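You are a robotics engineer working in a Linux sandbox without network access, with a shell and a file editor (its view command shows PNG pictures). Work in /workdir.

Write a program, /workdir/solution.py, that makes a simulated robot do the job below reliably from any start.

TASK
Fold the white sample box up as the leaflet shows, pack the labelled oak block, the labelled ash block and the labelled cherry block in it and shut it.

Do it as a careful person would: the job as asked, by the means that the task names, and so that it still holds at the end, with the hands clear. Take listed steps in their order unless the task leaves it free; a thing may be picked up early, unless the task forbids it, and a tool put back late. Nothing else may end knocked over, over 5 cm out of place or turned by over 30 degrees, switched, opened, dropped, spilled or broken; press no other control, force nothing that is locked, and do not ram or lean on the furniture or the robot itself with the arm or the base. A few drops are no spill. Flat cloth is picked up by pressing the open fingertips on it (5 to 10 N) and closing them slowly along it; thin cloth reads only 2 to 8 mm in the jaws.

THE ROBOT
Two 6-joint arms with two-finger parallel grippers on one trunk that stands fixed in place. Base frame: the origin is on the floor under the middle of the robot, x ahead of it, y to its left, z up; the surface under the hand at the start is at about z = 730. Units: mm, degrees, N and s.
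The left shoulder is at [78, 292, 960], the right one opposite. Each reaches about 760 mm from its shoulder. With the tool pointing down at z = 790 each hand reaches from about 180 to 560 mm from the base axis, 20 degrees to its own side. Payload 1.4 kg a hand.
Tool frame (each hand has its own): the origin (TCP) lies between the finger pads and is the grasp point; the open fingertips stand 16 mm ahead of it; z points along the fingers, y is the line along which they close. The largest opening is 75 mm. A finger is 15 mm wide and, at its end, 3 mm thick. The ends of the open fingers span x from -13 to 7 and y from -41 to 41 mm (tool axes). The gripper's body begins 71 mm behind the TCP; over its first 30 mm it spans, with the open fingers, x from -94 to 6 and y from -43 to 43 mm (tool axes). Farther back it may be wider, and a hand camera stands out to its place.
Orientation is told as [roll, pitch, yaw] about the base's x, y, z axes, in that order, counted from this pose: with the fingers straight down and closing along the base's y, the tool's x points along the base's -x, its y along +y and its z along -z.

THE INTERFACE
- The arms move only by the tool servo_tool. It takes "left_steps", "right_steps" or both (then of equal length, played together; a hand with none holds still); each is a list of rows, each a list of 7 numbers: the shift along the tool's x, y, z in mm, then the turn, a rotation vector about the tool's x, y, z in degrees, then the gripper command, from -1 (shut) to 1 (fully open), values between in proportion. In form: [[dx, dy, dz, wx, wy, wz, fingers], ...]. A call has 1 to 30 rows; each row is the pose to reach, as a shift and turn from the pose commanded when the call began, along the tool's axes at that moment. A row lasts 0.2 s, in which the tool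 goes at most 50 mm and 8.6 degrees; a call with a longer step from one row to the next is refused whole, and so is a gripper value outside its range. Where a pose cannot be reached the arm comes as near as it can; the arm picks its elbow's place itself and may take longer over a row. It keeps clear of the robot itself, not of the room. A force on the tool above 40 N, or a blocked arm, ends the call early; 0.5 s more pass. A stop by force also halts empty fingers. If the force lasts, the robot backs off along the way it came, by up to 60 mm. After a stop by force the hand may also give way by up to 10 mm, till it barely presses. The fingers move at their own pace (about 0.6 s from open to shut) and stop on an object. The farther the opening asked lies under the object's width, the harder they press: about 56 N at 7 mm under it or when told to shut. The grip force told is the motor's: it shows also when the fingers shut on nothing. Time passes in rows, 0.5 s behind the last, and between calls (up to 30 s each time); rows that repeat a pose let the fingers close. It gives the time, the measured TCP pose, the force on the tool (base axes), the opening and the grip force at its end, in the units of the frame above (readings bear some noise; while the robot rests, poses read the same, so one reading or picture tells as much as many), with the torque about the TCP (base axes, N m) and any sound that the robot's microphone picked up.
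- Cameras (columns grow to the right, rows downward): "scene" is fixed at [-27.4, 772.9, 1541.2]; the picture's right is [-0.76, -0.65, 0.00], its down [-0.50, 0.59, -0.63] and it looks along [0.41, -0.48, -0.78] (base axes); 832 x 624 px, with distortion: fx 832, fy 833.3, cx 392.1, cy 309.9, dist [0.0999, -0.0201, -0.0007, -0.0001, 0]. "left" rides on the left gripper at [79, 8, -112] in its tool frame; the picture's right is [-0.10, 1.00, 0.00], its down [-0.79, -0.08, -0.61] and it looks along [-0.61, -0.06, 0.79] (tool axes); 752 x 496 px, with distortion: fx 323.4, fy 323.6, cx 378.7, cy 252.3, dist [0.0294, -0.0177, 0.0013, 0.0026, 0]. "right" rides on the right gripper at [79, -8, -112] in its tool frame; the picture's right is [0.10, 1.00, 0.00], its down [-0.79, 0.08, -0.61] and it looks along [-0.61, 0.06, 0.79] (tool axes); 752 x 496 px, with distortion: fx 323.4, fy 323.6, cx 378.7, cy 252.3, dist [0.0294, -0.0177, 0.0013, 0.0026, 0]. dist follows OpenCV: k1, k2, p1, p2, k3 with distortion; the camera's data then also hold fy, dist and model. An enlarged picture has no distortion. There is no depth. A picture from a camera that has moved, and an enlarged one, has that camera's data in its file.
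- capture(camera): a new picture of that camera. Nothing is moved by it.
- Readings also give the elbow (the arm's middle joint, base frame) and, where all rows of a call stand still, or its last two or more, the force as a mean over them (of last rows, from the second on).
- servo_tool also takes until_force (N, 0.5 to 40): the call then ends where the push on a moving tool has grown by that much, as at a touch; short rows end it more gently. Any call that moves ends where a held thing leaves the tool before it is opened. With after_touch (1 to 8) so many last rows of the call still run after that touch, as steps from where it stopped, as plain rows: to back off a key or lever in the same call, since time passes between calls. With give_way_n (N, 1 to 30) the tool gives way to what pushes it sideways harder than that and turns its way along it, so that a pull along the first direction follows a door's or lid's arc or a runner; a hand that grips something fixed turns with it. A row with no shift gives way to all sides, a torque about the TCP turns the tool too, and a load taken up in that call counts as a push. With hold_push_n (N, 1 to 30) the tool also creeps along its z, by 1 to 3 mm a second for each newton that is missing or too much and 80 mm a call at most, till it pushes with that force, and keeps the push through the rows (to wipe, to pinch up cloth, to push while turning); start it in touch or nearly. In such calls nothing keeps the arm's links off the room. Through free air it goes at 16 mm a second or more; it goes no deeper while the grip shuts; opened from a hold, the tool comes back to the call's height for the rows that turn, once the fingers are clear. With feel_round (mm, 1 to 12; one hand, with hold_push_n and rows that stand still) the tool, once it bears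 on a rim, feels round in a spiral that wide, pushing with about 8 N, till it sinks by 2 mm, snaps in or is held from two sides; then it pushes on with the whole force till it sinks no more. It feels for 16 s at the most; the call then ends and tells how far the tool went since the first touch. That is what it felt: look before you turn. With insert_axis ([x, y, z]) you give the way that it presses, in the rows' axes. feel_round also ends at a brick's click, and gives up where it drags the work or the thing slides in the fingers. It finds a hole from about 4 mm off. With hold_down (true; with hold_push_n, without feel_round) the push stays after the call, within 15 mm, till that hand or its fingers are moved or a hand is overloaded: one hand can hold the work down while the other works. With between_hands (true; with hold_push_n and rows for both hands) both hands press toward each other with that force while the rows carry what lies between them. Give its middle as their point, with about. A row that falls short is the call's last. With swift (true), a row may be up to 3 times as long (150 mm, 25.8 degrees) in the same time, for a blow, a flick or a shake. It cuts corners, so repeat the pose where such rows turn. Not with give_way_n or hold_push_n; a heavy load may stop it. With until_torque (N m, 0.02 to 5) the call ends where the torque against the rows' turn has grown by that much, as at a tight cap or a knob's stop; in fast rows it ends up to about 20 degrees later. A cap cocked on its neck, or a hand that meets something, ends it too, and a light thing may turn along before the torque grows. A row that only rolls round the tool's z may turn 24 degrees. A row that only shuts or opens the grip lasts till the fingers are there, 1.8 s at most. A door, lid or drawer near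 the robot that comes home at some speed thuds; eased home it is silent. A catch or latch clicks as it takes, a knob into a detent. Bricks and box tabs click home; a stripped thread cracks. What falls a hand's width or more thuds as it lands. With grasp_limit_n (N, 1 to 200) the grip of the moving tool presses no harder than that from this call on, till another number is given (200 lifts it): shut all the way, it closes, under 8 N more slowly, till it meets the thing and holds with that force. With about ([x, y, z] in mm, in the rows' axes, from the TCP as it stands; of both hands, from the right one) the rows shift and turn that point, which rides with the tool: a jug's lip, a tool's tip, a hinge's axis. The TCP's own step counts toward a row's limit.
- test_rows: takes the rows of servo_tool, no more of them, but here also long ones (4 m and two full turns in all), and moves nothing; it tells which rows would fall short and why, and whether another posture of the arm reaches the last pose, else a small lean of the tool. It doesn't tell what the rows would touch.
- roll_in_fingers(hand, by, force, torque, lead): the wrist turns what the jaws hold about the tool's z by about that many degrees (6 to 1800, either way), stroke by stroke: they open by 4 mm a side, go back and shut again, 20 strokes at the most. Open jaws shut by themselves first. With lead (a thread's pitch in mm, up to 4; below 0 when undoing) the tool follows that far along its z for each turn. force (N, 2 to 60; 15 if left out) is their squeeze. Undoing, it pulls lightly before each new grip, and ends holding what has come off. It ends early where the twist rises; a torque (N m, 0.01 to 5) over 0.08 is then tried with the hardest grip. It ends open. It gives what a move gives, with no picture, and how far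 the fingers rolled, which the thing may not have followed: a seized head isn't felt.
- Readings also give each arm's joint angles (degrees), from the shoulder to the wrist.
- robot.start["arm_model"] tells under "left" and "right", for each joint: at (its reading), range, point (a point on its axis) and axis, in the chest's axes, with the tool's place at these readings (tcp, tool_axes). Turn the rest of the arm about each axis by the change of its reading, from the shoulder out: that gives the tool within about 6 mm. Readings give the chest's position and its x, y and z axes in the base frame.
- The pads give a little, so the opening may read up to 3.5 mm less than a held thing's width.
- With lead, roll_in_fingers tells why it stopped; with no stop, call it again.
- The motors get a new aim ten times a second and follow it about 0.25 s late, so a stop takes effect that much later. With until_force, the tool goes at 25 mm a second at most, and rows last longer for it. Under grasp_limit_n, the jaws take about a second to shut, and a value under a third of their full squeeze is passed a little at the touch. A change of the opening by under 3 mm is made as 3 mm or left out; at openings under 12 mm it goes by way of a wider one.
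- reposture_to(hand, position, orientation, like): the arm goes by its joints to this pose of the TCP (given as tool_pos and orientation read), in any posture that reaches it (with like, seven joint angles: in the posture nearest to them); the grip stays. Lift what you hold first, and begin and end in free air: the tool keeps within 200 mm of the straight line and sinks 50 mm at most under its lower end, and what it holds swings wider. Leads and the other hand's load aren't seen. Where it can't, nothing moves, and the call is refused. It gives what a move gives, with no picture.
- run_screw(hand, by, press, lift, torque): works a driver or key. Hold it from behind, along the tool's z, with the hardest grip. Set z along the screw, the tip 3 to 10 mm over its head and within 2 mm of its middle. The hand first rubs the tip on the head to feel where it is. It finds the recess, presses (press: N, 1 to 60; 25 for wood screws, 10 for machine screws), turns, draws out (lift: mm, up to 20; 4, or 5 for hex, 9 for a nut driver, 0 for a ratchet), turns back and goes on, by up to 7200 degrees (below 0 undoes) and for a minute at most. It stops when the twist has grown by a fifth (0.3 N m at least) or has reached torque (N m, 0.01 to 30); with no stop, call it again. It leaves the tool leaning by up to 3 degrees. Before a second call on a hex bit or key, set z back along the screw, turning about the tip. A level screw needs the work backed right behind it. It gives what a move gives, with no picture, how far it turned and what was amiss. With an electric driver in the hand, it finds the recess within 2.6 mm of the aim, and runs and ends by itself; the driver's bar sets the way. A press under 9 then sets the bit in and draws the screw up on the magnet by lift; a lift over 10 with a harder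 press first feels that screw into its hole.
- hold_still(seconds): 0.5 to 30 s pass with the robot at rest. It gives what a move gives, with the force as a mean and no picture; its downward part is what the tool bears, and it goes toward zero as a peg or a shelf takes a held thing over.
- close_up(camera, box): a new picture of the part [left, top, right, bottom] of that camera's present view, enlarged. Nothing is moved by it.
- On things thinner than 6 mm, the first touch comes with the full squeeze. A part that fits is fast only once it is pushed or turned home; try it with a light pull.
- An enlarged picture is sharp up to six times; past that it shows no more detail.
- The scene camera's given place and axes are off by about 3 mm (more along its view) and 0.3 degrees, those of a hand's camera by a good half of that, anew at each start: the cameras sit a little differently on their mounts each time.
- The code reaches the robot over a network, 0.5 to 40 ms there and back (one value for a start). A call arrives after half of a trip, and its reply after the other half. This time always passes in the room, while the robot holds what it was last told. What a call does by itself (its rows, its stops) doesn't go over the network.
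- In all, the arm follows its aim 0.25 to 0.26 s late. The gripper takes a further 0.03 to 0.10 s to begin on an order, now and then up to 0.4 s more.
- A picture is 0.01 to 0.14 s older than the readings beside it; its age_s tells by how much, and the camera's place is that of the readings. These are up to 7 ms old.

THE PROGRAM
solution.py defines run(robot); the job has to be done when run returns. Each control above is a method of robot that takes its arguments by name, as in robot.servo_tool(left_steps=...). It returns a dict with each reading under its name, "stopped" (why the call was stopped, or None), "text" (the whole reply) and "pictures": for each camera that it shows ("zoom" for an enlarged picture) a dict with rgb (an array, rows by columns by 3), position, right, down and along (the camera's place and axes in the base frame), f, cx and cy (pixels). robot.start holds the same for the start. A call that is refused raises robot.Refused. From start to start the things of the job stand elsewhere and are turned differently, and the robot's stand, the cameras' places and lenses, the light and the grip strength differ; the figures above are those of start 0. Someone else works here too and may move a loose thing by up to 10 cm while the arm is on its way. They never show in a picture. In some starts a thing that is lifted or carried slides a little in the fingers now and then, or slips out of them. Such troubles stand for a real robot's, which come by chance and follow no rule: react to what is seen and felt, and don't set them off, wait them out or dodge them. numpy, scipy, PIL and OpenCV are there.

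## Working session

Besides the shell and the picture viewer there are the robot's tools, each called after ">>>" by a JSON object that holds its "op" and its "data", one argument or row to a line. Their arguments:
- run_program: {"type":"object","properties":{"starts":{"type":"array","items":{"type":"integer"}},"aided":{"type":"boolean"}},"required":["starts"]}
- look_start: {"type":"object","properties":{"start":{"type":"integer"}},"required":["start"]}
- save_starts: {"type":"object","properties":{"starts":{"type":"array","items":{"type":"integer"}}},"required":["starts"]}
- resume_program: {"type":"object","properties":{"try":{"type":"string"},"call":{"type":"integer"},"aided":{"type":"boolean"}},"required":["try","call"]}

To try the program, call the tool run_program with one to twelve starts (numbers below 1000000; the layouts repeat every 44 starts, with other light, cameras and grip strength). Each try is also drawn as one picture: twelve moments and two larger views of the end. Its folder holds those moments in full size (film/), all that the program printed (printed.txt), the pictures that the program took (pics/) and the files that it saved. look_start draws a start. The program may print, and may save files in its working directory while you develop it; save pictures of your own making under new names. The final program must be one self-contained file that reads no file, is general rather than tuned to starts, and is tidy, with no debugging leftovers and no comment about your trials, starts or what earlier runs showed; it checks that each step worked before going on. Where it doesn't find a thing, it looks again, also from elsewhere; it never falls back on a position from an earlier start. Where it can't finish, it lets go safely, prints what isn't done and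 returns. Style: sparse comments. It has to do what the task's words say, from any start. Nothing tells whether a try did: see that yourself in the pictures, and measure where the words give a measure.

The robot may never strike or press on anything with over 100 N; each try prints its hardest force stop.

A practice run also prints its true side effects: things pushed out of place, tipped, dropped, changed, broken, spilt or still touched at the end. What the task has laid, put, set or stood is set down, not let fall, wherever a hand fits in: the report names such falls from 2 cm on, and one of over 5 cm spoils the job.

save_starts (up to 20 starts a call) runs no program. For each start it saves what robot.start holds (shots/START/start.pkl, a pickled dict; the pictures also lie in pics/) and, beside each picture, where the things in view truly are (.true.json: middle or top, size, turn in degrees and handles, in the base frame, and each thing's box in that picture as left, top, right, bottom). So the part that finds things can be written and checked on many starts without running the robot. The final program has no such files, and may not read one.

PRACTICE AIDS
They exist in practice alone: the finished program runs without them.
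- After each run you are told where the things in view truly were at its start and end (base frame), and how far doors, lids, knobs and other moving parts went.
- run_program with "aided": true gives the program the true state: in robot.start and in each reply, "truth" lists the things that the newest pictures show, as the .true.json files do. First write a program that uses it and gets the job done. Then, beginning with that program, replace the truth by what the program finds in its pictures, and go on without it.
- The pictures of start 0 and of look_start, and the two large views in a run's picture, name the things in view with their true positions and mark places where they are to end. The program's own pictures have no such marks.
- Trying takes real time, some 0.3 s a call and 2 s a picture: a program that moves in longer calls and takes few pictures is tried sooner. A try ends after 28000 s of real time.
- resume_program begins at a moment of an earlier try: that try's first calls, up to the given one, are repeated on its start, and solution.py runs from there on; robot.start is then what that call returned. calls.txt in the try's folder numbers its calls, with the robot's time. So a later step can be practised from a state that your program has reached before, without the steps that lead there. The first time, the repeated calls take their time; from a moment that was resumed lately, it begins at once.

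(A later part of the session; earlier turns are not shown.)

>>> {"op": "run_program", "data": {
  "starts": [0,12,17,3],
  "aided": true
}}

```text
start 0: the program ran to its end; ended at 629 s after 344 calls; force stops 1, the hardest at 40 N; side effects: none; picture: runs/072_start0/film.png
truly, at the start (base frame, mm): white sample box middle [336.0, 246.0, 731.0], turned -7.0 degrees; labelled oak block middle [517.0, -143.0, 751.0], turned 71.0 degrees; white sample box inside top [336.0, 248.0, 733.0], turned -7.0 degrees; labelled ash block middle [441.0, -117.0, 751.0], turned 71.0 degrees; labelled cherry block middle [366.0, -90.0, 751.0], turned 71.0 degrees; order board middle [441.0, -117.0, 736.0], turned 71.0 degrees; white sample box inner wall middle [317.0, 82.0, 731.0], turned to 0.0 degrees (shut 90.0, open 0.0); white sample box front wall middle [324.0, 136.0, 731.0], turned to -0.0 degrees (shut 90.0, open 0.0); white sample box wall top middle [320.0, 109.0, 731.0], turned to -0.0 degrees (shut 90.0, open 0.0); white sample box left front ear middle [204.0, 148.0, 731.0], turned to -0.0 degrees (shut 90.0, open 0.0); white sample box left side middle [216.0, 260.0, 731.0], turned to 0.0 degrees (shut 90.0, open 0.0); white sample box right front ear middle [443.0, 121.0, 731.0], turned to -0.0 degrees (shut 90.0, open 0.0); white sample box right side middle [456.0, 232.0, 731.0], turned to 0.0 degrees (shut 90.0, open 0.0); white sample box back wall middle [349.0, 356.0, 731.0], turned to -0.0 degrees (shut 90.0, open 0.0); white sample box left back ear middle [229.0, 369.0, 731.0], turned to 0.0 degrees (shut 90.0, open 0.0); white sample box right back ear middle [469.0, 342.0, 731.0], turned to 0.0 degrees (shut 90.0,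 open 0.0)
truly, at the end (base frame, mm): white sample box middle [199.0, 292.0, 732.0], turned -19.0 degrees; labelled oak block middle [517.0, -143.0, 751.0], turned 71.0 degrees; white sample box inside top [200.0, 293.0, 733.0], turned -19.0 degrees; labelled ash block middle [441.0, -117.0, 751.0], turned 71.0 degrees; labelled cherry block middle [366.0, -90.0, 751.0], turned 71.0 degrees; white sample box right back ear middle [339.0, 361.0, 751.0], turned to 0.0 degrees (shut 90.0, open 0.0); white sample box right side middle [303.0, 256.0, 752.0], turned to 56.4 degrees (shut 90.0, open 0.0); white sample box back wall middle [235.0, 397.0, 732.0], turned to 0.0 degrees (shut 90.0, open 0.0); white sample box right lid wing middle [375.0, 464.0, 732.0], turned to 0.0 degrees (shut 90.0, open 0.0); white sample box lid middle [269.0, 496.0, 732.0], turned to -0.0 degrees (shut 90.0, open 0.0); white sample box right front ear middle [267.0, 150.0, 752.0], turned to -0.0 degrees (shut 90.0, open 0.0); white sample box left back ear middle [121.0, 435.0, 732.0], turned to 0.1 degrees (shut 90.0, open 0.0); white sample box lid flap middle [302.0, 592.0, 732.0], turned to 0.0 degrees (shut 90.0, open 0.0); white sample box left lid wing middle [165.0, 535.0, 732.0], turned to 0.0 degrees (shut 90.0, open 0.0); white sample box left side middle [85.0, 330.0, 732.0], turned to 0.0 degrees (shut 90.0, open 0.0); white sample box front wall middle [164.0, 187.0, 732.0], turned to 0.0 degrees (shut 90.0, open 0.0)
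truly, parts that move: white sample box inner wall turns from 90 (shut) to 0 (open) degrees: 0 at the start, 0 to 0 on the way, 0 at the end; white sample box front wall turns from 90 (shut) to 0 (open) degrees: -0 at the start, -0 to 0.3 on the way, 0 at the end; white sample box wall top turns from 90 (shut) to 0 (open) degrees: -0 at the start, -0 to -0 on the way, -0 at the end; white sample box left front ear turns from 90 (shut) to 0 (open) degrees: -0 at the start, -0 to -0 on the way, -0 at the end; white sample box left side turns from 90 (shut) to 0 (open) degrees: 0 at the start, 0 to 0.1 on the way, 0 at the end; white sample box right front ear turns from 90 (shut) to 0 (open) degrees: -0 at the start, -0 to -0 on the way, -0 at the end; white sample box right side turns from 90 (shut) to 0 (open) degrees: 0 at the start, 0 to 100.6 on the way, 56.4 at the end; white sample box back wall turns from 90 (shut) to 0 (open) degrees: -0 at the start, -0 to 0.2 on the way, 0 at the end
Not done: folding the sides up, folding the ears in, raising the front wall, locking the front wall, folding the lid's flaps, packing the blocks, shutting the lid (the arms have no room at the box).

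start 12: the program ran to its end; ended at 963 s after 519 calls; force stops 0; side effects: none; picture: runs/072_start12/film.png
truly, at the start (base frame, mm): white sample box middle [424.0, 129.0, 731.0], turned -4.0 degrees; labelled oak block middle [399.0, -262.0, 751.0], turned -75.0 degrees; white sample box inside top [424.0, 130.0, 733.0], turned -4.0 degrees; labelled ash block middle [477.0, -242.0, 751.0], turned -75.0 degrees; labelled cherry block middle [554.0, -222.0, 751.0], turned -75.0 degrees; white sample box left front ear middle [297.0, 24.0, 731.0], turned to -0.0 degrees (shut 90.0, open 0.0); white sample box left side middle [304.0, 136.0, 731.0], turned to 0.0 degrees (shut 90.0, open 0.0); white sample box front wall middle [417.0, 18.0, 731.0], turned to -0.0 degrees (shut 90.0, open 0.0); white sample box wall top middle [416.0, -9.0, 731.0], turned to -0.0 degrees (shut 90.0, open 0.0); white sample box inner wall middle [414.0, -36.0, 731.0], turned to 0.0 degrees (shut 90.0, open 0.0); white sample box left back ear middle [311.0, 246.0, 731.0], turned to 0.0 degrees (shut 90.0, open 0.0); order board middle [477.0, -242.0, 736.0], turned -75.0 degrees; white sample box back wall middle [431.0, 239.0, 731.0], turned to -0.0 degrees (shut 90.0, open 0.0); white sample box right front ear middle [538.0, 9.0, 731.0], turned to -0.0 degrees (shut 90.0, open 0.0); white sample box right side middle [545.0, 121.0, 731.0], turned to 0.0 degrees (shut 90.0, open 0.0); white sample box left lid wing middle [328.0, 355.0, 731.0], turned to 0.0 degrees (shut 90.0, open 0.0)
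truly, at the end (base frame, mm): white sample box middle [423.0, 120.0, 732.0], turned -5.0 degrees; labelled oak block middle [399.0, -262.0, 751.0], turned -75.0 degrees; white sample box inside top [423.0, 121.0, 733.0], turned -5.0 degrees; labelled ash block middle [477.0, -242.0, 751.0], turned -75.0 degrees; labelled cherry block middle [554.0, -222.0, 751.0], turned -75.0 degrees; white sample box left lid wing middle [332.0, 348.0, 732.0], turned to 0.0 degrees (shut 90.0, open 0.0); white sample box left back ear middle [332.0, 238.0, 755.0], turned to -1.1 degrees (shut 90.0, open 0.0); white sample box lid middle [442.0, 335.0, 731.0], turned to 0.0 degrees (shut 90.0, open 0.0); white sample box lid flap middle [450.0, 436.0, 732.0], turned to 0.0 degrees (shut 90.0, open 0.0); white sample box back wall middle [433.0, 230.0, 732.0], turned to 0.0 degrees (shut 90.0, open 0.0); order board middle [477.0, -242.0, 736.0], turned -75.0 degrees; white sample box right back ear middle [504.0, 203.0, 758.0], turned to 76.5 degrees (shut 90.0, open 0.0); white sample box left side middle [324.0, 128.0, 755.0], turned to 81.4 degrees (shut 90.0, open 0.0); white sample box right lid wing middle [552.0, 329.0, 732.0], turned to 0.0 degrees (shut 90.0, open 0.0); white sample box right side middle [522.0, 111.0, 756.0], turned to 83.2 degrees (shut 90.0, open 0.0)
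truly, parts that move: white sample box left front ear turns from 90 (shut) to 0 (open) degrees: -0 at the start, -7.2 to -0 on the way, -1 at the end; white sample box left side turns from 90 (shut) to 0 (open) degrees: 0 at the start, 0 to 139.5 on the way, 81.4 at the end; white sample box front wall turns from 90 (shut) to 0 (open) degrees: -0 at the start, -0.8 to 0.2 on the way, -0 at the end; white sample box wall top turns from 90 (shut) to 0 (open) degrees: -0 at the start, -0.1 to 0.1 on the way, -0 at the end; white sample box inner wall turns from 90 (shut) to 0 (open) degrees: 0 at the start, 0 to 0.5 on the way, 0.3 at the end; white sample box left back ear turns from 90 (shut) to 0 (open) degrees: 0 at the start, -7.5 to 0 on the way, -1.1 at the end; white sample box back wall turns from 90 (shut) to 0 (open) degrees: -0 at the start, -0.1 to 0.2 on the way, 0 at the end; white sample box right front ear turns from 90 (shut) to 0 (open) degrees: -0 at the start, -17.2 to 0.2 on the way, -5 at the end
Not done: folding the ears in, raising the front wall, locking the front wall, folding the lid's flaps, packing the blocks, shutting the lid (the arms have no room at the box).

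start 17: the program ran to its end; ended at 308 s after 172 calls; force stops 0; side effects: none; picture: runs/072_start17/film.png
truly, at the start (base frame, mm): white sample box middle [469.0, 211.0, 731.0], turned 22.0 degrees; labelled oak block middle [742.0, -149.0, 751.0], turned 66.0 degrees; white sample box inside top [468.0, 213.0, 733.0], turned 22.0 degrees; labelled ash block middle [669.0, -116.0, 751.0], turned 66.0 degrees; labelled cherry block middle [596.0, -84.0, 751.0], turned 66.0 degrees; white sample box left side middle [357.0, 166.0, 731.0], turned to 0.0 degrees (shut 90.0, open 0.0); white sample box left back ear middle [316.0, 268.0, 731.0], turned to 0.0 degrees (shut 90.0, open 0.0); white sample box left front ear middle [399.0, 61.0, 731.0], turned to -0.0 degrees (shut 90.0, open 0.0); white sample box back wall middle [427.0, 314.0, 731.0], turned to -0.0 degrees (shut 90.0, open 0.0); white sample box left lid wing middle [284.0, 373.0, 731.0], turned to 0.0 degrees (shut 90.0, open 0.0); white sample box inner wall middle [531.0, 58.0, 731.0], turned to -0.0 degrees (shut 90.0, open 0.0); white sample box front wall middle [510.0, 108.0, 731.0], turned to -0.0 degrees (shut 90.0, open 0.0); white sample box wall top middle [521.0, 83.0, 731.0], turned to -0.0 degrees (shut 90.0, open 0.0); white sample box lid middle [387.0, 411.0, 731.0], turned to -0.0 degrees (shut 90.0, open 0.0); order board middle [669.0, -116.0, 736.0], turned 66.0 degrees; white sample box right side middle [581.0, 256.0, 731.0], turned to 0.0 degrees (shut 90.0, open 0.0)
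truly, at the end (base frame, mm): white sample box middle [467.0, 208.0, 732.0], turned 22.0 degrees; labelled oak block middle [742.0, -149.0, 751.0], turned 66.0 degrees; white sample box inside top [466.0, 210.0, 733.0], turned 22.0 degrees; labelled ash block middle [669.0, -116.0, 751.0], turned 66.0 degrees; labelled cherry block middle [596.0, -84.0, 751.0], turned 66.0 degrees; white sample box left lid wing middle [282.0, 370.0, 732.0], turned to -0.0 degrees (shut 90.0, open 0.0); white sample box lid middle [386.0, 409.0, 732.0], turned to -0.0 degrees (shut 90.0, open 0.0); white sample box left back ear middle [314.0, 265.0, 734.0], turned to 0.0 degrees (shut 90.0, open 0.0); white sample box back wall middle [425.0, 311.0, 732.0], turned to 0.0 degrees (shut 90.0, open 0.0); white sample box lid flap middle [348.0, 502.0, 731.0], turned to 0.0 degrees (shut 90.0, open 0.0); white sample box right lid wing middle [487.0, 453.0, 732.0], turned to 0.0 degrees (shut 90.0, open 0.0); white sample box right back ear middle [537.0, 355.0, 732.0], turned to 0.0 degrees (shut 90.0, open 0.0); white sample box left side middle [355.0, 163.0, 734.0], turned to 6.0 degrees (shut 90.0, open 0.0); white sample box right side middle [579.0, 253.0, 732.0], turned to 0.0 degrees (shut 90.0, open 0.0); white sample box left front ear middle [397.0, 59.0, 734.0], turned to 0.0 degrees (shut 90.0, open 0.0); white sample box front wall middle [508.0, 105.0, 732.0], turned to 0.0 degrees (shut 90.0, open 0.0)
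truly, parts that move: white sample box left side turns from 90 (shut) to 0 (open) degrees: 0 at the start, 0 to 19.3 on the way, 6 at the end; white sample box left back ear turns from 90 (shut) to 0 (open) degrees: 0 at the start, 0 to 0 on the way, 0 at the end; white sample box left front ear turns from 90 (shut) to 0 (open) degrees: -0 at the start, -0 to -0 on the way, 0 at the end; white sample box back wall turns from 90 (shut) to 0 (open) degrees: -0 at the start, -0 to 0.1 on the way, 0 at the end; white sample box left lid wing turns from 90 (shut) to 0 (open) degrees: 0 at the start, 0 to 0 on the way, -0 at the end; white sample box inner wall turns from 90 (shut) to 0 (open) degrees: -0 at the start, -0 to -0 on the way, -0 at the end; white sample box front wall turns from 90 (shut) to 0 (open) degrees: -0 at the start, -0 to -0 on the way, 0 at the end; white sample box wall top turns from 90 (shut) to 0 (open) degrees: -0 at the start, -0 to -0 on the way, -0 at the end
Not done: folding the sides up, folding the ears in, raising the front wall, locking the front wall, folding the lid's flaps, packing the blocks, shutting the lid (a flap keeps springing back).

start 3: the program ran to its end; ended at 751 s after 415 calls; force stops 1, the hardest at 40 N; side effects: none; picture: runs/072_start3/film.png
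truly, at the start (base frame, mm): white sample box middle [356.0, 238.0, 731.0], turned 0.0 degrees; labelled oak block middle [250.0, -31.0, 751.0], turned 180.0 degrees; white sample box inside top [355.0, 240.0, 733.0], turned 0.0 degrees; labelled ash block middle [250.0, -111.0, 751.0], turned 180.0 degrees; labelled cherry block middle [250.0, -191.0, 751.0], turned 180.0 degrees; order board middle [250.0, -111.0, 736.0], turned 180.0 degrees; white sample box left side middle [235.0, 237.0, 731.0], turned to 0.0 degrees (shut 90.0, open 0.0); white sample box back wall middle [355.0, 349.0, 731.0], turned to -0.0 degrees (shut 90.0, open 0.0); white sample box front wall middle [356.0, 127.0, 731.0], turned to -0.0 degrees (shut 90.0, open 0.0); white sample box inner wall middle [357.0, 73.0, 731.0], turned to 0.0 degrees (shut 90.0, open 0.0); white sample box left back ear middle [234.0, 347.0, 731.0], turned to 0.0 degrees (shut 90.0, open 0.0); white sample box left front ear middle [236.0, 125.0, 731.0], turned to -0.0 degrees (shut 90.0, open 0.0); white sample box wall top middle [357.0, 100.0, 731.0], turned to -0.0 degrees (shut 90.0, open 0.0); white sample box right side middle [476.0, 239.0, 731.0], turned to 0.0 degrees (shut 90.0, open 0.0); white sample box right back ear middle [475.0, 349.0, 731.0], turned to 0.0 degrees (shut 90.0, open 0.0); white sample box right front ear middle [477.0, 127.0, 731.0], turned to -0.0 degrees (shut 90.0, open 0.0)
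truly, at the end (base frame, mm): white sample box middle [367.0, 222.0, 732.0], turned 18.0 degrees; labelled oak block middle [250.0, -31.0, 751.0], turned 180.0 degrees; white sample box inside top [367.0, 223.0, 733.0], turned 18.0 degrees; labelled ash block middle [250.0, -111.0, 751.0], turned 180.0 degrees; labelled cherry block middle [250.0, -191.0, 751.0], turned 180.0 degrees; white sample box right back ear middle [430.0, 358.0, 755.0], turned to -5.8 degrees (shut 90.0, open 0.0); white sample box back wall middle [333.0, 327.0, 732.0], turned to 0.0 degrees (shut 90.0, open 0.0); white sample box lid middle [299.0, 427.0, 732.0], turned to -0.0 degrees (shut 90.0, open 0.0); white sample box right lid wing middle [403.0, 465.0, 732.0], turned to 0.0 degrees (shut 90.0, open 0.0); white sample box right side middle [462.0, 253.0, 756.0], turned to 83.5 degrees (shut 90.0, open 0.0); white sample box left back ear middle [218.0, 289.0, 733.0], turned to 0.1 degrees (shut 90.0, open 0.0); white sample box left lid wing middle [193.0, 395.0, 732.0], turned to 0.0 degrees (shut 90.0, open 0.0); white sample box lid flap middle [268.0, 523.0, 732.0], turned to 0.0 degrees (shut 90.0, open 0.0); white sample box left side middle [253.0, 184.0, 733.0], turned to 4.2 degrees (shut 90.0, open 0.0); white sample box right front ear middle [499.0, 147.0, 755.0], turned to -5.4 degrees (shut 90.0, open 0.0); order board middle [250.0, -111.0, 736.0], turned 180.0 degrees
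truly, parts that move: white sample box left side turns from 90 (shut) to 0 (open) degrees: 0 at the start, 0 to 17.8 on the way, 4.2 at the end; white sample box back wall turns from 90 (shut) to 0 (open) degrees: -0 at the start, -0.1 to 0.1 on the way, 0 at the end; white sample box front wall turns from 90 (shut) to 0 (open) degrees: -0 at the start, -0 to 0.4 on the way, 0 at the end; white sample box inner wall turns from 90 (shut) to 0 (open) degrees: 0 at the start, 0 to 0 on the way, -0 at the end; white sample box left back ear turns from 90 (shut) to 0 (open) degrees: 0 at the start, 0 to 0.1 on the way, 0.1 at the end; white sample box left front ear turns from 90 (shut) to 0 (open) degrees: -0 at the start, -0 to 0.1 on the way, 0 at the end; white sample box wall top turns from 90 (shut) to 0 (open) degrees: -0 at the start, -0.1 to -0 on the way, -0 at the end; white sample box right side turns from 90 (shut) to 0 (open) degrees: 0 at the start, 0 to 144.1 on the way, 83.5 at the end
Not done: folding the sides up, folding the ears in, raising the front wall, locking the front wall, folding the lid's flaps, packing the blocks, shutting the lid (a flap keeps springing back).
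```

```bash
cd /workdir; sed -n '/== folding the sides/,$p' runs/072_start0/log.txt | cut -c1-170; echo; sed -n '/== folding the sides/,$p' runs/072_start17/log.txt | cut -c1-170
```

```text
48 == folding the sides up t67 cpu16 wall93
48 -- ck
48 -- ck
48 DO Curl side+ left [0.0, -1.0, 0.0, 0.0] score 22 at [333. 249.  -7.]
53   glance p24 [ 2.   0.  -0.2] sup 81 0.97
57    touch -0.8
58    level -0.2 g 74.5 0.1 [55.1 -3.1] [-19.3   0.3] 
59    shut g 63.5 11.1 [48.  -1.2] [-15.4   1. ] 
61    top g 19.4 0.2 [3.5 3.1] [-15.7   0.3] p25 side+=2 box(339, 245, -6, 0)
69 check p28 t106 sup 435 0.97 err [-2.9  3.1  0. ] side+~2.5+-0.6 |  box(335, 245, -7, 0) 
69 -- ck
69 DO Curl side+ left [0.0, -1.0, 0.0, 0.0] score 23 at [332. 248.  -7.]
74   glance p30 [ 2.4 -0.3 -0.1] sup 86 0.98
78    touch -0.6
79    level -0.4 g 73.7 0.1 [52.9 -3. ] [-20.7   1.1] 
80    shut g 62.5 11.9 [46.8 -1.7] [-15.6   1. ] 
82    top g 61.4 5.9 [38.5 10.6] [-21.9  -0.3] p31 side+=20
90 check p34 t143 sup 486 0.97 err [-3.7  3.1 -0.1] side+~5.8+-0.6 |  BAD side+:6/20
90 -- ck
90 DO Curl side+ left [0.0, -1.0, 0.0, 0.0] score 23 at [331. 248.  -7.]
95   glance p36 [ 2.4 -0.5 -0.1] sup 86 0.98
98    touch -0.4
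99    level -0.3 g 73.6 0.1 [51.5 -3.3] [-22.    0.6] 
100    shut g 65.8 5.8 [47.8 -2. ] [-17.9   0.7] 
102    top g 22.3 0.1 [0.8 6.2] [-20.3  -1.1] p37 side+=10 box(333, 245, -7, 0)
110 check p40 t179 sup 486 0.96 err [-3.1  3.3 -0.5] side+~10.4+-0.7 |  box(330, 245, -7, 0) 
110 -- ck
110 DO Curl side+ left [0.0, -1.0, 0.0, 0.0] score 23 at [327. 248.  -8.]
115   glance p42 [ 2.4 -0.1 -0.1] sup 87 0.97
119    touch -0.4
120    level -0.5 g 73.2 0.1 [50.  -3.1] [-23.1   1. ] 
121    shut g 59.5 10.7 [45.3 -1.5] [-14.1   0.4] 
123    top g 51.7 7.6 [30.2 17. ] [-18.3  -0.9] p43 side+=38 box(326, 246, -8, 0)
131 check p46 t219 sup 424 0.97 err [-3.5  3.3 -0.4] side+~17.7+-0.8 | side+=16 box(324, 246, -8, 0) 
131 -- ck
131 DO Curl side+ left [0.0, -1.0, 0.0, 0.0] score 24 at [321. 249.  -8.]
136   glance p48 [ 2.5 -0.1 -0.3] sup 84 0.97
139    touch -0.9
140    level -0.6 g 73.7 0.1 [49.9 -2.4] [-23.6   2.3] 
141    shut g 65.0 5.6 [45.  -2.1] [-20.    0.9] 
143    top g 53.2 4.6 [27.1 17.8] [-22.7  -0.8] p49 side+=47 box(320, 247, -9, 0)
151 check p52 t260 sup 424 0.98 err [-3.   2.9  0.2] side+~23.4+-1.0 | side+=22 
151 -- ck
151 DO Curl side+ left [0.0, -1.0, 0.0, 0.0] score 24 at [316. 250.  -9.]
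156   glance p54 [ 2.1 -0.  -0.3] sup 83 0.96
158    touch -0.6
159    level -0.8 g 73.0 0.1 [46. -3.] [-26.7   2.6] 
160    shut g 59.6 8.3 [42.6 -1.7] [-16.9   0.8] 
162    top g 47.8 6.7 [24. 16.] [-20.8  -0.8] p55 side+=53 box(314, 248, -9, 0)
170 check p58 t298 sup 421 0.98 err [-2.7  2.8 -0.4] side+~28.9+-1.6 | side+=26 
170 -- ck
170 DO Curl side+ left [-30.0, -1.0, 0.0, 0.0] score 25 at [310. 251.  -9.]
175   glance p60 [ 2.4 -0.7 -0.4] sup 81 0.96
178    touch -0.3
179    level -0.3 g 73.6 0.0 [46.8 -3.5] [-26.7   0.6] 
180    shut g 65.0 2.7 [41.7 -2. ] [-23.2   0.7] 
183    top g 50.2 3.1 [21.4 17.1] [-25.5  -0.9] p61 side+=59 box(309, 249, -10, 0)
191 check p64 t340 sup 398 0.95 err [-1.7  2.6 -0.2] side+~30.5+-1.3 | side+=31 box(306, 249, -10, 0) 
191 -- ck
191 DO Curl side+ left [0.0, -1.0, 0.0, 0.0] score 25 at [304. 252. -10.]
196   glance p66 [ 1.1  0.  -0.4] sup 84 0.95
200    touch -0.4
201    level -0.4 g 73.0 0.0 [45.6 -3.2] [-27.3   0.7] 
202    shut g 62.2 8.1 [40.5 -1.7] [-21.7   0.9] 
203   !! stopped in row 6 (left hand): the force on the tool passed its limit at 40  
203 TROUBLE the left arm was stopped
204    peek p67  box(299, 251, -11, 0)
214 check p70 t379 sup 466 0.92 err [-2.4  3.1 -0.3] side+~30.3+-0.6 |  box(293, 253, -11, 0) 
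214 -- ck
214 DO Curl side+ left [0.0, 1.0, 0.0, 0.0] score 26 at [291. 256. -11.]
219   glance p72 [ 1.3 -1.  -0.4] sup 92 0.93
221    touch -0.9
222    level -0.3 g 73.0 0.1 [46.5 -2.4] [-26.4   1. ] 
223    shut g 64.7 3.3 [40.  -1.5] [-24.6   1.3] 
226    top g 49.0 3.2 [19.6 16.3] [-26.3  -0.8] p73 side+=66 box(291, 254, -11, 0)
234 check p76 t422 sup 525 0.93 err [-2.   1.9  0.4] side+~34.1+-0.7 | side+=36 box(288, 256, -12, 0) BAD inner:5/-0
234 -- ck
234 DO Curl side+ left [0.0, 1.0, 0.0, 0.0] score 26 at [286. 258. -12.]
239   glance p78 [ 1.3 -0.9 -0.2] sup 87 0.93
243    touch -0.6
244    level -0.8 g 73.0 0.0 [44.6 -2.3] [-28.3   2.3] 
245    shut g 61.8 5.0 [37.5 -2. ] [-24.2   1. ] 
248    top g 26.2 0.1 [-3.7  7.2] [-28.7  -0.6] p79 side+=101
256 check p82 t468 sup 512 0.92 err [-2.6  3.   0.4] side+~55.3+-0.5 | side+=56 box(286, 257, -12, 0) 
256 -- ck
256    searched 1 23 (array([330., 250.]), -9)
256   carry left side+ (0, 1, 0) 28 1.0
261   glance p84 [ 1.3 -0.8 -0.2] sup 83 0.89
263    wall g 33.0 0.1 
263 TROUBLE the jaws have not closed on the wall
264    peek p85  box(275, 261, -13, 0)
273 check p88 t500 sup 405 0.89 err [-2.5  2.9 -0.4] side+~55.0+-0.5 |  box(269, 263, -13, 0) 
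273    searched 1 24 (array([330., 275.]), -9)
273   carry left side+ (0, 1, 0) 28 1.0
278   glance p90 [ 1.6 -0.8 -0.3] sup 82 0.85
280    wall g 39.4 0.1 
280 TROUBLE the jaws have not closed on the wall
281    peek p91  box(261, 266, -14, 0)
290 check p94 t528 sup 386 0.88 err [-2.3  3.2  0.1] side+~54.8+-0.5 |  box(250, 270, -15, 0) 
290    searched 1 25 (array([330., 275.]), -18)
290   carry left side+ (0, 1, 0) 28 1.0
295   glance p96 [ 1.  -0.8 -0.3] sup 83 0.85
297    wall g 35.8 0.1 
297 TROUBLE the jaws have not closed on the wall
298    peek p97  box(241, 274, -16, 0)
307 check p100 t557 sup 401 0.91 err [-1.9  2.9 -0.2] side+~54.9+-0.5 |  box(232, 277, -16, 0) BAD fe-:-35/0
307    searched 1 25 (array([330., 275.]), -18)
307   carry left side+ (0, 1, 0) 28 1.0
312   glance p102 [ 0.7 -0.7 -0.4] sup 79 0.83
314    wall g 33.2 0.7 
314 TROUBLE the jaws have not closed on the wall
315    peek p103  box(223, 282, -17, 0)
324 check p106 t587 sup 375 0.93 err [-2.7  2.6  0.4] side+~55.0+-0.5 |  box(216, 285, -18, 0) BAD fe-:-35/0
324    searched 1 25 (array([330., 275.]), -18)
324   carry left side+ (0, 1, 0) 28 1.0
329   glance p108 [ 0.8 -0.6 -0.4] sup 80 0.84
331    wall g 27.2 0.1 
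331 TROUBLE the jaws have not closed on the wall
332    peek p109  box(203, 290, -19, 0)
341 check p112 t617 sup 391 0.96 err [-1.9  2.5  0.2] side+~55.2+-0.4 |  box(199, 292, -19, 0) BAD fe-:-35/0
344    peek p113 
344 END t629 cpu38 wall632 mem404

49 == folding the sides up t83 cpu16 wall101
49 -- ck
49 -- ck
49 DO Curl side- left [0.0, 1.0, 0.0, 0.0] score 27 at [465. 208.  21.]
54   glance p24 [-2.  -0.1 -0.1] sup 66 0.94
58    touch 1.1
59    level 0.1 g 75.0 0.2 [58.  -2.2] [-17.   -0.6] 
60    shut g 66.4 10.3 [49.9 -2.2] [-16.5  -0.5] 
62    top g 63.3 9.9 [46.5 12.2] [-15.6  -0.1] p25 side-=17
70 check p28 t120 sup 631 0.93 err [-3.7 -3.5 -0.7] side-~2.3+-0.7 | side-=3 
70 -- ck
70 DO Curl side- left [-30.0, 1.0, 0.0, 0.0] score 26 at [464. 208.  21.]
75   glance p30 [-2.   0.4 -0.2] sup 80 0.96
79    touch -0.0
80    level 0.4 g 73.6 0.0 [58.1 -0.8] [-15.5   0.6] 
81    shut g 63.8 6.6 [49.7 -1. ] [-14.1   0.6] 
83    top g 63.0 3.7 [46.3 14.1] [-15.4   1.2] p31 side-=19 box(467, 210, 22, 0)
91 check p34 t157 sup 604 0.94 err [-3.7 -2.8 -0.8] side-~4.4+-0.7 | side-=5 
91 -- ck
91 DO Curl side- left [-30.0, 1.0, 0.0, 0.0] score 26 at [463. 207.  21.]
96   glance p36 [-2.   0.4 -0.3] sup 80 0.94
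100    touch -0.1
101    level -0.2 g 73.6 0.0 [56.4 -3.3] [-17.1   0.1] 
102    shut g 71.4 3.9 [53.2 -2.6] [-18.1   0.6] 
104    top g 20.7 0.1 [3.7 8. ] [-16.1   2. ] p37  box(466, 208, 22, 0)
112 check p40 t195 sup 607 0.94 err [-4.  -3.1 -0.9] side-~4.7+-0.6 |  
112 -- ck
112 DO Curl side- left [30.0, 1.0, 0.0, 0.0] score 26 at [463. 206.  21.]
117   glance p42 [-2.2 -0.4 -0.2] sup 70 0.94
119    touch 0.9
120    level 0.3 g 73.9 0.1 [56.8 -2. ] [-17.   -0.7] 
121    shut g 68.6 3.1 [50.7 -2.1] [-17.9  -0.4] 
123    top g 20.7 0.0 [4.6 7.6] [-15.    0.9] p43 
131 check p46 t231 sup 644 0.94 err [-3.6 -3.1 -0.8] side-~5.7+-0.6 |  
131 -- ck
131 DO Curl side- left [-60.0, 1.0, 0.0, 0.0] score 25 at [463. 206.  21.]
136   glance p48 [-1.7  0.2 -0.3] sup 87 0.97
138    touch -0.0
139    level -0.2 g 74.2 0.1 [56.8 -3.2] [-17.3   0.2] 
140    shut g 66.9 6.1 [49.2 -2.9] [-17.6   0.3] 
142    top g 22.4 0.0 [3.7 9.2] [-17.5   2.1] p49 
150 check p52 t267 sup 586 0.93 err [-4.6 -2.7 -0.9] side-~4.9+-0.7 |  
150 -- ck
150 DO Curl side- left [60.0, 1.0, 0.0, 0.0] score 24 at [462. 205.  21.]
155   glance p54 [-2.1 -1.2 -0.2] sup 76 0.97
157    touch 1.1
158    level 0.3 g 73.6 0.0 [56.5 -2.3] [-17.1  -0.7] 
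159    shut g 68.6 2.6 [50.9 -2.5] [-17.7  -0.7] 
161    top g 20.7 0.0 [4.1 7.1] [-15.5   0.5] p55 
169 check p58 t302 sup 660 0.92 err [-3.8 -3.1 -0.8] side-~5.6+-0.5 |  
172    peek p59 
172 END t308 cpu24 wall329 mem423
```

```bash
cd /workdir; cat /tmp/fake_odd.txt /tmp/fake_even.txt | cut -c1-200
```

```text
1 The box is folded, packed and shut.
3 Not done: packing the blocks, shutting the lid (0 of the blocks are in the box).
5 Not done: folding the sides up, folding the ears in, raising the front wall, locking the front wall, folding the lid's flaps, packing the blocks, shutting the lid (a flap keeps springing back).
7 Not done: packing the blocks, shutting the lid (2 of the blocks are in the box).
9 Not done: folding the sides up, folding the ears in, raising the front wall, locking the front wall, folding the lid's flaps, packing the blocks, shutting the lid (a flap keeps springing back).
11 Not done: packing the blocks, shutting the lid (2 of the blocks are in the box).
13 Not done: folding the sides up, folding the ears in, raising the front wall, locking the front wall, folding the lid's flaps, packing the blocks, shutting the lid (a flap keeps springing back).
15 The box is folded, packed and shut.
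17 The box is folded, packed and shut.
19 The box is folded, packed and shut.
21 Not done: folding the sides up, folding the ears in, raising the front wall, locking the front wall, folding the lid's flaps, packing the blocks, shutting the lid (a flap keeps springing back).
23 Not done: folding the sides up, folding the ears in, raising the front wall, locking the front wall, folding the lid's flaps, packing the blocks, shutting the lid (a flap keeps springing back).
25 The box is folded, packed and shut.
27 Not done: folding the sides up, folding the ears in, raising the front wall, locking the front wall, folding the lid's flaps, packing the blocks, shutting the lid (a flap keeps springing back).
29 The box is folded, packed and shut.
31 Not done: folding the sides up, folding the ears in, raising the front wall, locking the front wall, folding the lid's flaps, packing the blocks, shutting the lid (a flap keeps springing back).
33 The box is folded, packed and shut.
35 Not done: packing the blocks, shutting the lid (2 of the blocks are in the box).
37 The box is folded, packed and shut.
39 Not done: folding the sides up, folding the ears in, raising the front wall, locking the front wall, folding the lid's flaps, packing the blocks, shutting the lid (a flap keeps springing back).
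41 Not done: folding the sides up, folding the ears in, raising the front wall, locking the front wall, folding the lid's flaps, packing the blocks, shutting the lid (a flap keeps springing back).
43 The box is folded, packed and shut.
2 The box is folded, packed and shut.
4 The box is folded, packed and shut.
6 The box is folded, packed and shut.
8 Not done: packing the blocks, shutting the lid (2 of the blocks are in the box).
10 The box is folded, packed and shut.
12 Not done: folding the sides up, folding the ears in, raising the front wall, locking the front wall, folding the lid's flaps, packing the blocks, shutting the lid (a flap keeps springing back).
14 Not done: folding the sides up, folding the ears in, raising the front wall, locking the front wall, folding the lid's flaps, packing the blocks, shutting the lid (a flap keeps springing back).
16 Not done: folding the sides up, folding the ears in, raising the front wall, locking the front wall, folding the lid's flaps, packing the blocks, shutting the lid (a flap keeps springing back).
18 Not done: folding the sides up, folding the ears in, raising the front wall, locking the front wall, folding the lid's flaps, packing the blocks, shutting the lid (a flap keeps springing back).
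20 The box is folded, packed and shut.
22 The box is folded, packed and shut.
24 Not done: folding the sides up, folding the ears in, raising the front wall, locking the front wall, folding the lid's flaps, packing the blocks, shutting the lid (a flap keeps springing back).
26 Not done: folding the sides up, folding the ears in, raising the front wall, locking the front wall, folding the lid's flaps, packing the blocks, shutting the lid (a flap keeps springing back).
28 Not done: packing the blocks, shutting the lid (2 of the blocks are in the box).
30 The box is folded, packed and shut.
32 Not done: folding the sides up, folding the ears in, raising the front wall, locking the front wall, folding the lid's flaps, packing the blocks, shutting the lid (a flap keeps springing back).
34 The box is folded, packed and shut.
36 Not done: folding the sides up, folding the ears in, raising the front wall, locking the front wall, folding the lid's flaps, packing the blocks, shutting the lid (a flap keeps springing back).
38 Not done: folding the sides up, folding the ears in, raising the front wall, locking the front wall, folding the lid's flaps, packing the blocks, shutting the lid (a flap keeps springing back).
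40 Not done: folding the sides up, folding the ears in, raising the front wall, locking the front wall, folding the lid's flaps, packing the blocks, shutting the lid (a flap keeps springing back).
42 The box is folded, packed and shut.
```

```bash
cd /workdir; f(){ sed -n '/== folding the sides/,$p' $1 | grep -v -e '-- ck' -e touch -e glance | cut -c1-150; }; f runs/072_start12/log.txt | grep -v level; echo; f runs/072_start3/log.txt | grep -v level
```

```text
49 == folding the sides up t85 cpu16 wall104
49 DO Curl side- left [0.0, 1.0, 0.0, 0.0] score 24 at [418. 124.  -4.]
59    shut g 64.0 7.2 [48.6 -2. ] [-15.3  -0.4] 
61    top g 21.3 0.0 [7.6 4.1] [-13.5   0.8] p25  box(421, 127, -4, 0)
69 check p28 t121 sup 592 0.94 err [-5.8 -4.8 -1. ] side-~0.1+-0.8 |  box(424, 128, -3, 0) 
69 DO Curl side- left [30.0, 1.0, 0.0, 0.0] score 24 at [418. 123.  -4.]
80    shut g 65.1 6.7 [49.4 -2.2] [-15.7  -0.6] 
82    top g 64.0 5.3 [46. 13.] [-16.7   0.1] p31 side-=19
90 check p34 t161 sup 575 0.96 err [-6.2 -5.9 -0. ] side-~4.2+-0.7 | side-=4 
90 DO Curl side- left [30.0, 1.0, 0.0, 0.0] score 22 at [417. 122.  -4.]
99    shut g 65.8 7.8 [48.9 -2. ] [-16.9  -0.3] 
101    top g 61.6 5.9 [37.7 24.3] [-19.2   0.8] p37 side-=35
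109 check p40 t199 sup 563 0.96 err [-6.  -5.9 -1. ] side-~13.8+-0.6 | side-=14 
109 DO Curl side- left [30.0, 1.0, 0.0, 0.0] score 23 at [417. 122.  -4.]
118    shut g 65.8 4.3 [47.8 -2.1] [-17.9  -0.4] 
120    top g 57.7 4.1 [35.1 22.2] [-18.5   0.7] p43 side-=46
128 check p46 t237 sup 553 0.96 err [-6.3 -5.9 -0.7] side-~21.0+-0.6 | side-=21 
128 DO Curl side- left [30.0, 1.0, 0.0, 0.0] score 25 at [419. 122.  -4.]
138    shut g 65.8 2.6 [45.8 -2.4] [-20.   -0.7] 
140    top g 54.2 7.3 [31.1 19.9] [-19.6   0.7] p49 side-=54 box(426, 128, -3, 0)
148 check p52 t277 sup 554 0.96 err [-6.7 -5.5 -0.3] side-~26.5+-0.6 | side-=26 box(428, 128, -3, 0) 
148 DO Curl side- left [30.0, 1.0, 0.0, 0.0] score 25 at [421. 123.  -3.]
158    shut g 63.3 11.2 [43.5 -1.8] [-19.8  -0.3] 
160    top g 50.8 5.9 [28.7 18.4] [-18.8   0.5] p55 side-=60
168 check p58 t316 sup 540 0.96 err [-6.7 -6.  -0.8] side-~31.4+-0.5 | side-=31 box(431, 129, -2, 0) 
168 DO Curl side- left [30.0, 1.0, 0.0, 0.0] score 25 at [424. 123.  -3.]
178    shut g 64.0 8.7 [41.8 -2.1] [-22.2  -0.4] 
181    top g 47.2 4.7 [23.6 17.9] [-20.3   0.5] p61 side-=72
189 check p64 t358 sup 469 0.91 err [-6.4 -5.1 -0.7] side-~40.3+-0.5 | side-=40 
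189 DO Curl side- left [30.0, 1.0, 0.0, 0.0] score 25 at [425. 124.  -3.]
198    shut g 59.8 4.6 [34.6 -2.3] [-25.2  -0.6] 
201    top g 27.6 0.0 [-1.2 10. ] [-27.1   0.7] p67 side-=104
209 check p70 t398 sup 465 0.85 err [-6.  -5.  -0.7] side-~59.9+-0.5 | side-=59 
209 DO Tilt side- right [-35.0, 1.0, 45.0] score 19 at [425. 124.  -3.]
216    wall g 2.4 28.2 
219    over g 2.1 56.0 p73 fe-=-7 side-=140 be-=-8 box(436, 133, -1, 0)
229 check p76 t430 sup 606 0.94 err [-5.7 -4.8 -0.6] side-~83.3+-0.4 fe-~-0.9+-0.8 be-~-1.2+-0.6 | fe-=-1 side-=81 be-=-1 box(432, 130, -2, 0) 
229 DO Curl side+ left [60.0, -1.0, 0.0, 0.0] score 10 at [426. 125.  -3.]
239    shut g 63.0 9.9 [47.2 -2.2] [-15.7   0.8] 
241    top g 61.9 5.2 [39.4  9.7] [-21.6  -0.7] p79 side+=18
249 check p82 t464 sup 431 0.93 err [-5.8 -4.6 -0.6] side+~4.0+-0.6 |  BAD side+:4/18
249 DO Curl side+ left [60.0, -1.0, 0.0, 0.0] score 10 at [426. 125.  -3.]
258    shut g 57.0 14.7 [44.8 -2.3] [-12.1  -0.3] 
260    top g 51.4 5.3 [30.7 16.8] [-17.3  -1.7] p85 side+=30 box(430, 130, -2, 0)
268 check p88 t499 sup 442 0.94 err [-5.8 -4.9 -0.8] side+~11.9+-0.8 |  box(428, 130, -2, 0) BAD side+:12/30
268 DO Curl side+ left [60.0, -1.0, 0.0, 0.0] score 10 at [422. 125.  -3.]
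277    shut g 58.1 13.9 [44.7 -1.5] [-13.4   0.6] 
279    top g 50.8 3.9 [28.4 16.1] [-19.3  -1.4] p91 side+=38 box(424, 129, -2, 0)
287 check p94 t534 sup 444 0.94 err [-6.1 -4.3 -1. ] side+~17.4+-0.9 |  BAD side+:17/38
287 DO Curl side+ left [60.0, -1.0, 0.0, 0.0] score 11 at [417. 125.  -3.]
296    shut g 58.4 12.3 [43.7 -1.6] [-14.7   0.7] 
298    top g 51.4 6.4 [27.8 16.2] [-20.5  -1.2] p97 side+=46 box(421, 129, -2, 0)
306 check p100 t568 sup 458 0.93 err [-5.9 -4.8 -0.1] side+~22.9+-1.1 |  BAD side+:23/46
306 DO Curl side+ left [30.0, -1.0, 0.0, 0.0] score 13 at [414. 124.  -3.]
317    shut g 64.4 3.0 [43.6 -3.6] [-20.7  -0.3] 
319    top g 51.8 7.5 [25.3 15.4] [-23.6  -1.8] p103 side+=49 box(417, 129, -3, 0)
327 check p106 t605 sup 448 0.92 err [-6.  -4.9 -0.5] side+~24.8+-1.3 |  box(414, 129, -3, 0) BAD side+:25/49
327 DO Curl side+ left [60.0, -1.0, 0.0, 0.0] score 12 at [408. 124.  -4.]
337    shut g 63.0 9.0 [41.8 -3. ] [-21.2  -0. ] 
339    top g 50.8 6.8 [23.3 15.8] [-24.5  -1.6] p109 side+=57 box(412, 129, -3, 0)
347 check p112 t640 sup 419 0.94 err [-6.1 -4.2 -0.6] side+~30.6+-1.9 |  BAD inner:6/0 side+:31/57
347 DO Curl side+ left [60.0, -1.0, 0.0, 0.0] score 12 at [405. 124.  -4.]
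357    shut g 63.0 8.4 [40.3 -1.7] [-22.6   1.3] 
360    top g 49.7 5.5 [21.1 15.2] [-26.   -0.6] p115 side+=62 box(409, 128, -3, 0)
367 check p118 t672 sup 417 0.93 err [-6.3 -4.3 -0.8] side+~34.6+-2.1 |  BAD inner:6/-0 side+:35/62
367 DO Curl side+ left [0.0, -1.0, 0.0, 0.0] score 15 at [402. 124.  -4.]
377    shut g 63.0 5.8 [38.5 -3.5] [-24.4  -0.3] 
380    top g 27.3 0.1 [0.4 7.5] [-25.6  -0.8] p121 side+=97
388 check p124 t711 sup 407 0.94 err [-6.4 -4.9 -0.3] side+~52.5+-1.1 |  box(404, 128, -4, 0) BAD side+:53/97
388 DO Tilt side+ left [0.0, 1.0, 0.0] score 26 at [398. 123.  -4.]
394    wall g 2.1 54.5 
397    over g 2.1 54.3 p127 fe+=-17 side+=144 be+=-18 box(409, 125, -4, 0)
406 check p130 t740 sup 595 0.94 err [-7.  -4.3 -0.7] side+~83.0+-0.4 fe+~-4.8+-0.6 be+~-5.0+-0.6 | fe+=-5 box(406, 123, -4, 0) BAD side+:83/144 be+:-
406 == folding the ears in t740 cpu40 wall790
406 DO Ear back ear+ left [-1.0, 0.0] score 27 hold [   0. -165.] [ 0.  0. -1.] -12.0 at [399. 119.  -5.]
419    grasp g 2.4 34.5 
422    over g 2.4 36.8 p133 side+=90 be+=138
431 check p136 t788 sup 442 0.93 err [-5.7 -4.2 -0.4] be+~77.1+-0.6 side+~82.8+-0.6 | side+=84 be+=77 
431    searched 25 22 (array([390.,  75.]), -9)
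431   carry left side- (0, -1, 0) 28 1.0
438    wall g 21.3 0.1 
438 TROUBLE the jaws have not closed on the wall
439    peek p139 
448 check p142 t819 sup 541 0.94 err [-6.2 -4.3 -0.7] side+~82.9+-0.5 side-~83.1+-0.4 |  box(409, 122, -4, 0) 
448    searched 24 22 (array([390.,  75.]), -9)
448   carry left side- (0, -1, 0) 28 1.0
455    wall g 17.8 0.2 
455 TROUBLE the jaws have not closed on the wall
456    peek p145 
465 check p148 t852 sup 690 0.94 err [-6.9 -4.3 -0.1] side+~82.7+-0.4 side-~82.5+-0.3 |  box(413, 121, -5, 0) 
465    searched 26 22 (array([390.,  75.]), -9)
465   carry left side- (0, -1, 0) 28 1.0
472    wall g 15.0 0.3 
472 TROUBLE the jaws have not closed on the wall
473    peek p151 
482 check p154 t886 sup 533 0.95 err [-6.5 -5.1 -1. ] side+~82.6+-0.5 side-~83.1+-0.4 |  box(416, 121, -4, 0) 
482    searched 28 22 (array([390.,  75.]), -9)
482   carry left side- (0, -1, 0) 28 1.0
489    wall g 15.0 0.5 
489 TROUBLE the jaws have not closed on the wall
490    peek p157 
499 check p160 t921 sup 687 0.94 err [-6.4 -4.6 -0.3] side+~82.4+-0.5 side-~82.5+-0.3 |  box(419, 120, -5, 0) 
499    searched 28 22 (array([390.,  75.]), -9)
499   carry left side- (0, -1, 0) 28 1.0
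506    wall g 18.5 0.1 
506 TROUBLE the jaws have not closed on the wall
507    peek p163 
516 check p166 t954 sup 685 0.94 err [-6.2 -5.  -0.4] side+~82.5+-0.4 side-~82.6+-0.3 |  box(423, 120, -5, 0) 
519    peek p167 
519 END t964 cpu66 wall1011 mem508

51 == folding the sides up t75 cpu17 wall99
51 DO Curl side+ left [0.0, -1.0, 0.0, 0.0] score 21 at [356. 237.  -0.]
62    shut g 65.9 10.8 [48.2 -1.7] [-17.6   1.1] 
64    top g 65.0 5.0 [41.2 11.4] [-22.8   0.1] p26 side+=19
72 check p29 t115 sup 472 0.97 err [-0.2 -1.5 -0.2] side+~4.9+-0.6 | side+=4 
72 DO Curl side+ left [0.0, -1.0, 0.0, 0.0] score 21 at [356. 237.  -0.]
82    shut g 59.9 10.8 [47.3 -1.2] [-12.6   1.1] 
84    top g 15.4 0.1 [4.1 4.8] [-10.5   0. ] p32 side+=8
92 check p35 t151 sup 489 0.97 err [-0.  -1.6 -0.8] side+~9.0+-0.7 |  box(351, 237, 0, 0) 
92 DO Curl side+ left [0.0, -1.0, 0.0, 0.0] score 21 at [351. 235.  -1.]
101    shut g 59.9 10.7 [46.1 -1.1] [-13.8   1. ] 
103    top g 52.5 2.2 [31.9 16.9] [-17.4  -1.1] p38 side+=36 box(347, 237, -1, 0)
111 check p41 t188 sup 502 0.97 err [-0.3 -1.6 -0.4] side+~15.9+-0.7 | side+=15 
111 DO Curl side+ left [0.0, -1.0, 0.0, 0.0] score 21 at [346. 235.  -1.]
120    shut g 68.2 5.3 [47.7 -2.1] [-20.4   0.6] 
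121   !! stopped in row 8 (left hand): the force on the tool passed its limit at 40  
121 TROUBLE the left arm was stopped
122    peek p44  box(344, 237, -1, 0)
132 check p47 t225 sup 475 0.97 err [-0.  -1.4 -0.5] side+~16.2+-0.7 |  
132 DO Curl side+ left [-30.0, -1.0, 0.0, 0.0] score 21 at [344. 236.  -1.]
143    shut g 67.6 3.4 [46.5 -2.8] [-21.    0.4] 
145    top g 56.0 4.1 [31.2 18.4] [-21.5  -0.5] p50 side+=46 box(342, 237, -1, 0)
153 check p53 t264 sup 474 0.97 err [ 0.3 -1.2 -1.1] side+~22.6+-0.8 | side+=22 box(340, 237, -1, 0) 
153 DO Curl side+ left [-30.0, -1.0, 0.0, 0.0] score 22 at [340. 236.  -2.]
164    shut g 62.2 7.4 [44.9 -1.4] [-17.3   0.5] 
166    top g 51.0 4.5 [28. 17.] [-19.6  -1.2] p56 side+=53 box(338, 237, -2, 0)
174 check p59 t304 sup 477 0.97 err [ 0.  -1.1 -0.9] side+~27.3+-0.9 | side+=26 box(336, 237, -2, 0) 
174 DO Curl side+ left [-30.0, -1.0, 0.0, 0.0] score 22 at [336. 236.  -3.]
184    shut g 63.1 7.1 [43.1 -1.2] [-19.9   1.2] 
186    top g 47.7 3.9 [24.4 15.1] [-20.6  -0.9] p62 side+=56 box(331, 238, -3, 0)
194 check p65 t342 sup 473 0.97 err [ 0.1 -1.3 -0.9] side+~29.9+-1.0 | side+=29 
194 DO Curl side+ left [-30.0, -1.0, 0.0, 0.0] score 22 at [330. 237.  -4.]
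205    shut g 65.4 6.4 [43.3 -0.9] [-22.1   1.5] 
208    top g 51.0 4.4 [23.3 17. ] [-24.6  -0.6] p68 side+=65 box(329, 238, -3, 0)
216 check p71 t385 sup 458 0.97 err [ 0.4 -1.5 -0.2] side+~36.7+-1.2 | side+=36 
216 DO Curl side+ left [-30.0, -1.0, 0.0, 0.0] score 23 at [328. 237.  -4.]
227    shut g 65.0 5.2 [38.8 -1.7] [-26.1   0.8] 
230    top g 29.0 0.1 [-1.8  8.6] [-29.2  -0.8] p74 side+=103
238 check p77 t427 sup 437 0.95 err [ 0.  -1.6 -0.6] side+~56.4+-0.9 | side+=58 box(326, 237, -4, 0) 
238 DO Tilt side+ left [-35.0, -1.0, -15.0] score 14 at [326. 235.  -5.]
245    wall g 2.2 51.0 
248    over g 2.2 51.0 p80 side+=144 be+=-18 fe+=-18 box(330, 236, -4, 0)
258 check p83 t468 sup 616 0.92 err [ 0.  -2.1 -0.2] side+~83.5+-0.3 fe+~-5.2+-0.5 be+~-5.7+-0.6 | side+=84 be+=-6 fe+=-6 box(330, 234, -5, 0) 
258    searched 37 24 (array([375., 225.]), 18)
258   carry left side+ (0, -1, 0) 28 1.0
265    wall g 10.2 0.0 
265 TROUBLE the jaws have not closed on the wall
266    peek p86 
275 check p89 t500 sup 640 0.94 err [ 0.1 -1.2 -0.1] side+~84.0+-0.3 |  BAD inner:7/-0
275    searched 37 24 (array([375., 225.]), 18)
275   carry left side+ (0, -1, 0) 28 1.0
282    wall g 2.7 23.4 
294 check p94 t535 sup 529 0.97 err [ 0.2 -1.7 -0.8] side+~83.3+-0.4 |  box(372, 228, 19, 0) 
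294 DO Curl side- left [60.0, 1.0, 0.0, 0.0] score 21 at [372. 226.  18.]
305    shut g 63.1 5.9 [48.8 -2.3] [-14.3  -0.9] 
307    top g 61.9 9.4 [44.6 12.1] [-16.   -0.4] p97 side-=18 box(370, 227, 19, 0)
315 check p100 t571 sup 569 0.95 err [-0.4 -1.2 -1. ] side-~2.7+-0.8 | side-=4 
315 DO Curl side- left [60.0, 1.0, 0.0, 0.0] score 20 at [371. 226.  18.]
324    shut g 64.3 4.9 [50.2 -1.5] [-14.   -0.2] 
326    top g 18.3 0.2 [6.6 3.9] [-11.5   1.2] p103  box(368, 224, 18, 0)
334 check p106 t605 sup 566 0.94 err [-0.3 -1.3 -1. ] side-~2.6+-0.8 |  box(370, 226, 19, 0) 
334 DO Curl side- left [60.0, 1.0, 0.0, 0.0] score 16 at [370. 225.  18.]
344    shut g 66.4 5.8 [51.2 -1.9] [-15.2  -0.7] 
346    top g 58.4 11.3 [43.5 11.2] [-13.8  -0.1] p109 side-=15
354 check p112 t638 sup 618 0.96 err [-0.9 -1.8 -1. ] side-~3.3+-0.8 | side-=4 
354 DO Curl side- left [60.0, 1.0, 0.0, 0.0] score 12 at [369. 224.  18.]
363    shut g 68.3 4.1 [51.7 -2.1] [-16.5  -0.8] 
365    top g 19.5 0.1 [3.  6.5] [-15.5   0.3] p115  box(368, 224, 18, 0)
373 check p118 t673 sup 621 0.96 err [-0.5 -1.8 -0.2] side-~3.2+-0.8 |  
373 DO Curl side- left [60.0, 1.0, 0.0, 0.0] score 8 at [368. 223.  18.]
382    shut g 68.2 4.5 [51.3 -1.9] [-16.9  -0.7] 
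384    top g 19.0 0.1 [1.6 6.9] [-16.4   1. ] p121 
392 check p124 t707 sup 620 0.96 err [-0.3 -1.9 -0.3] side-~3.2+-0.8 |  
392 DO Curl side- left [30.0, 1.0, 0.0, 0.0] score 7 at [368. 222.  18.]
402    shut g 68.7 3.7 [53.4 -2.2] [-15.3  -0.7] 
404    top g 17.9 0.0 [3.2 6.1] [-13.9   0.7] p127  box(366, 221, 18, 0)
412 check p130 t745 sup 619 0.96 err [-0.1 -1.6 -0.3] side-~3.4+-0.8 |  
415    peek p131 
415 END t750 cpu41 wall769 mem411
```

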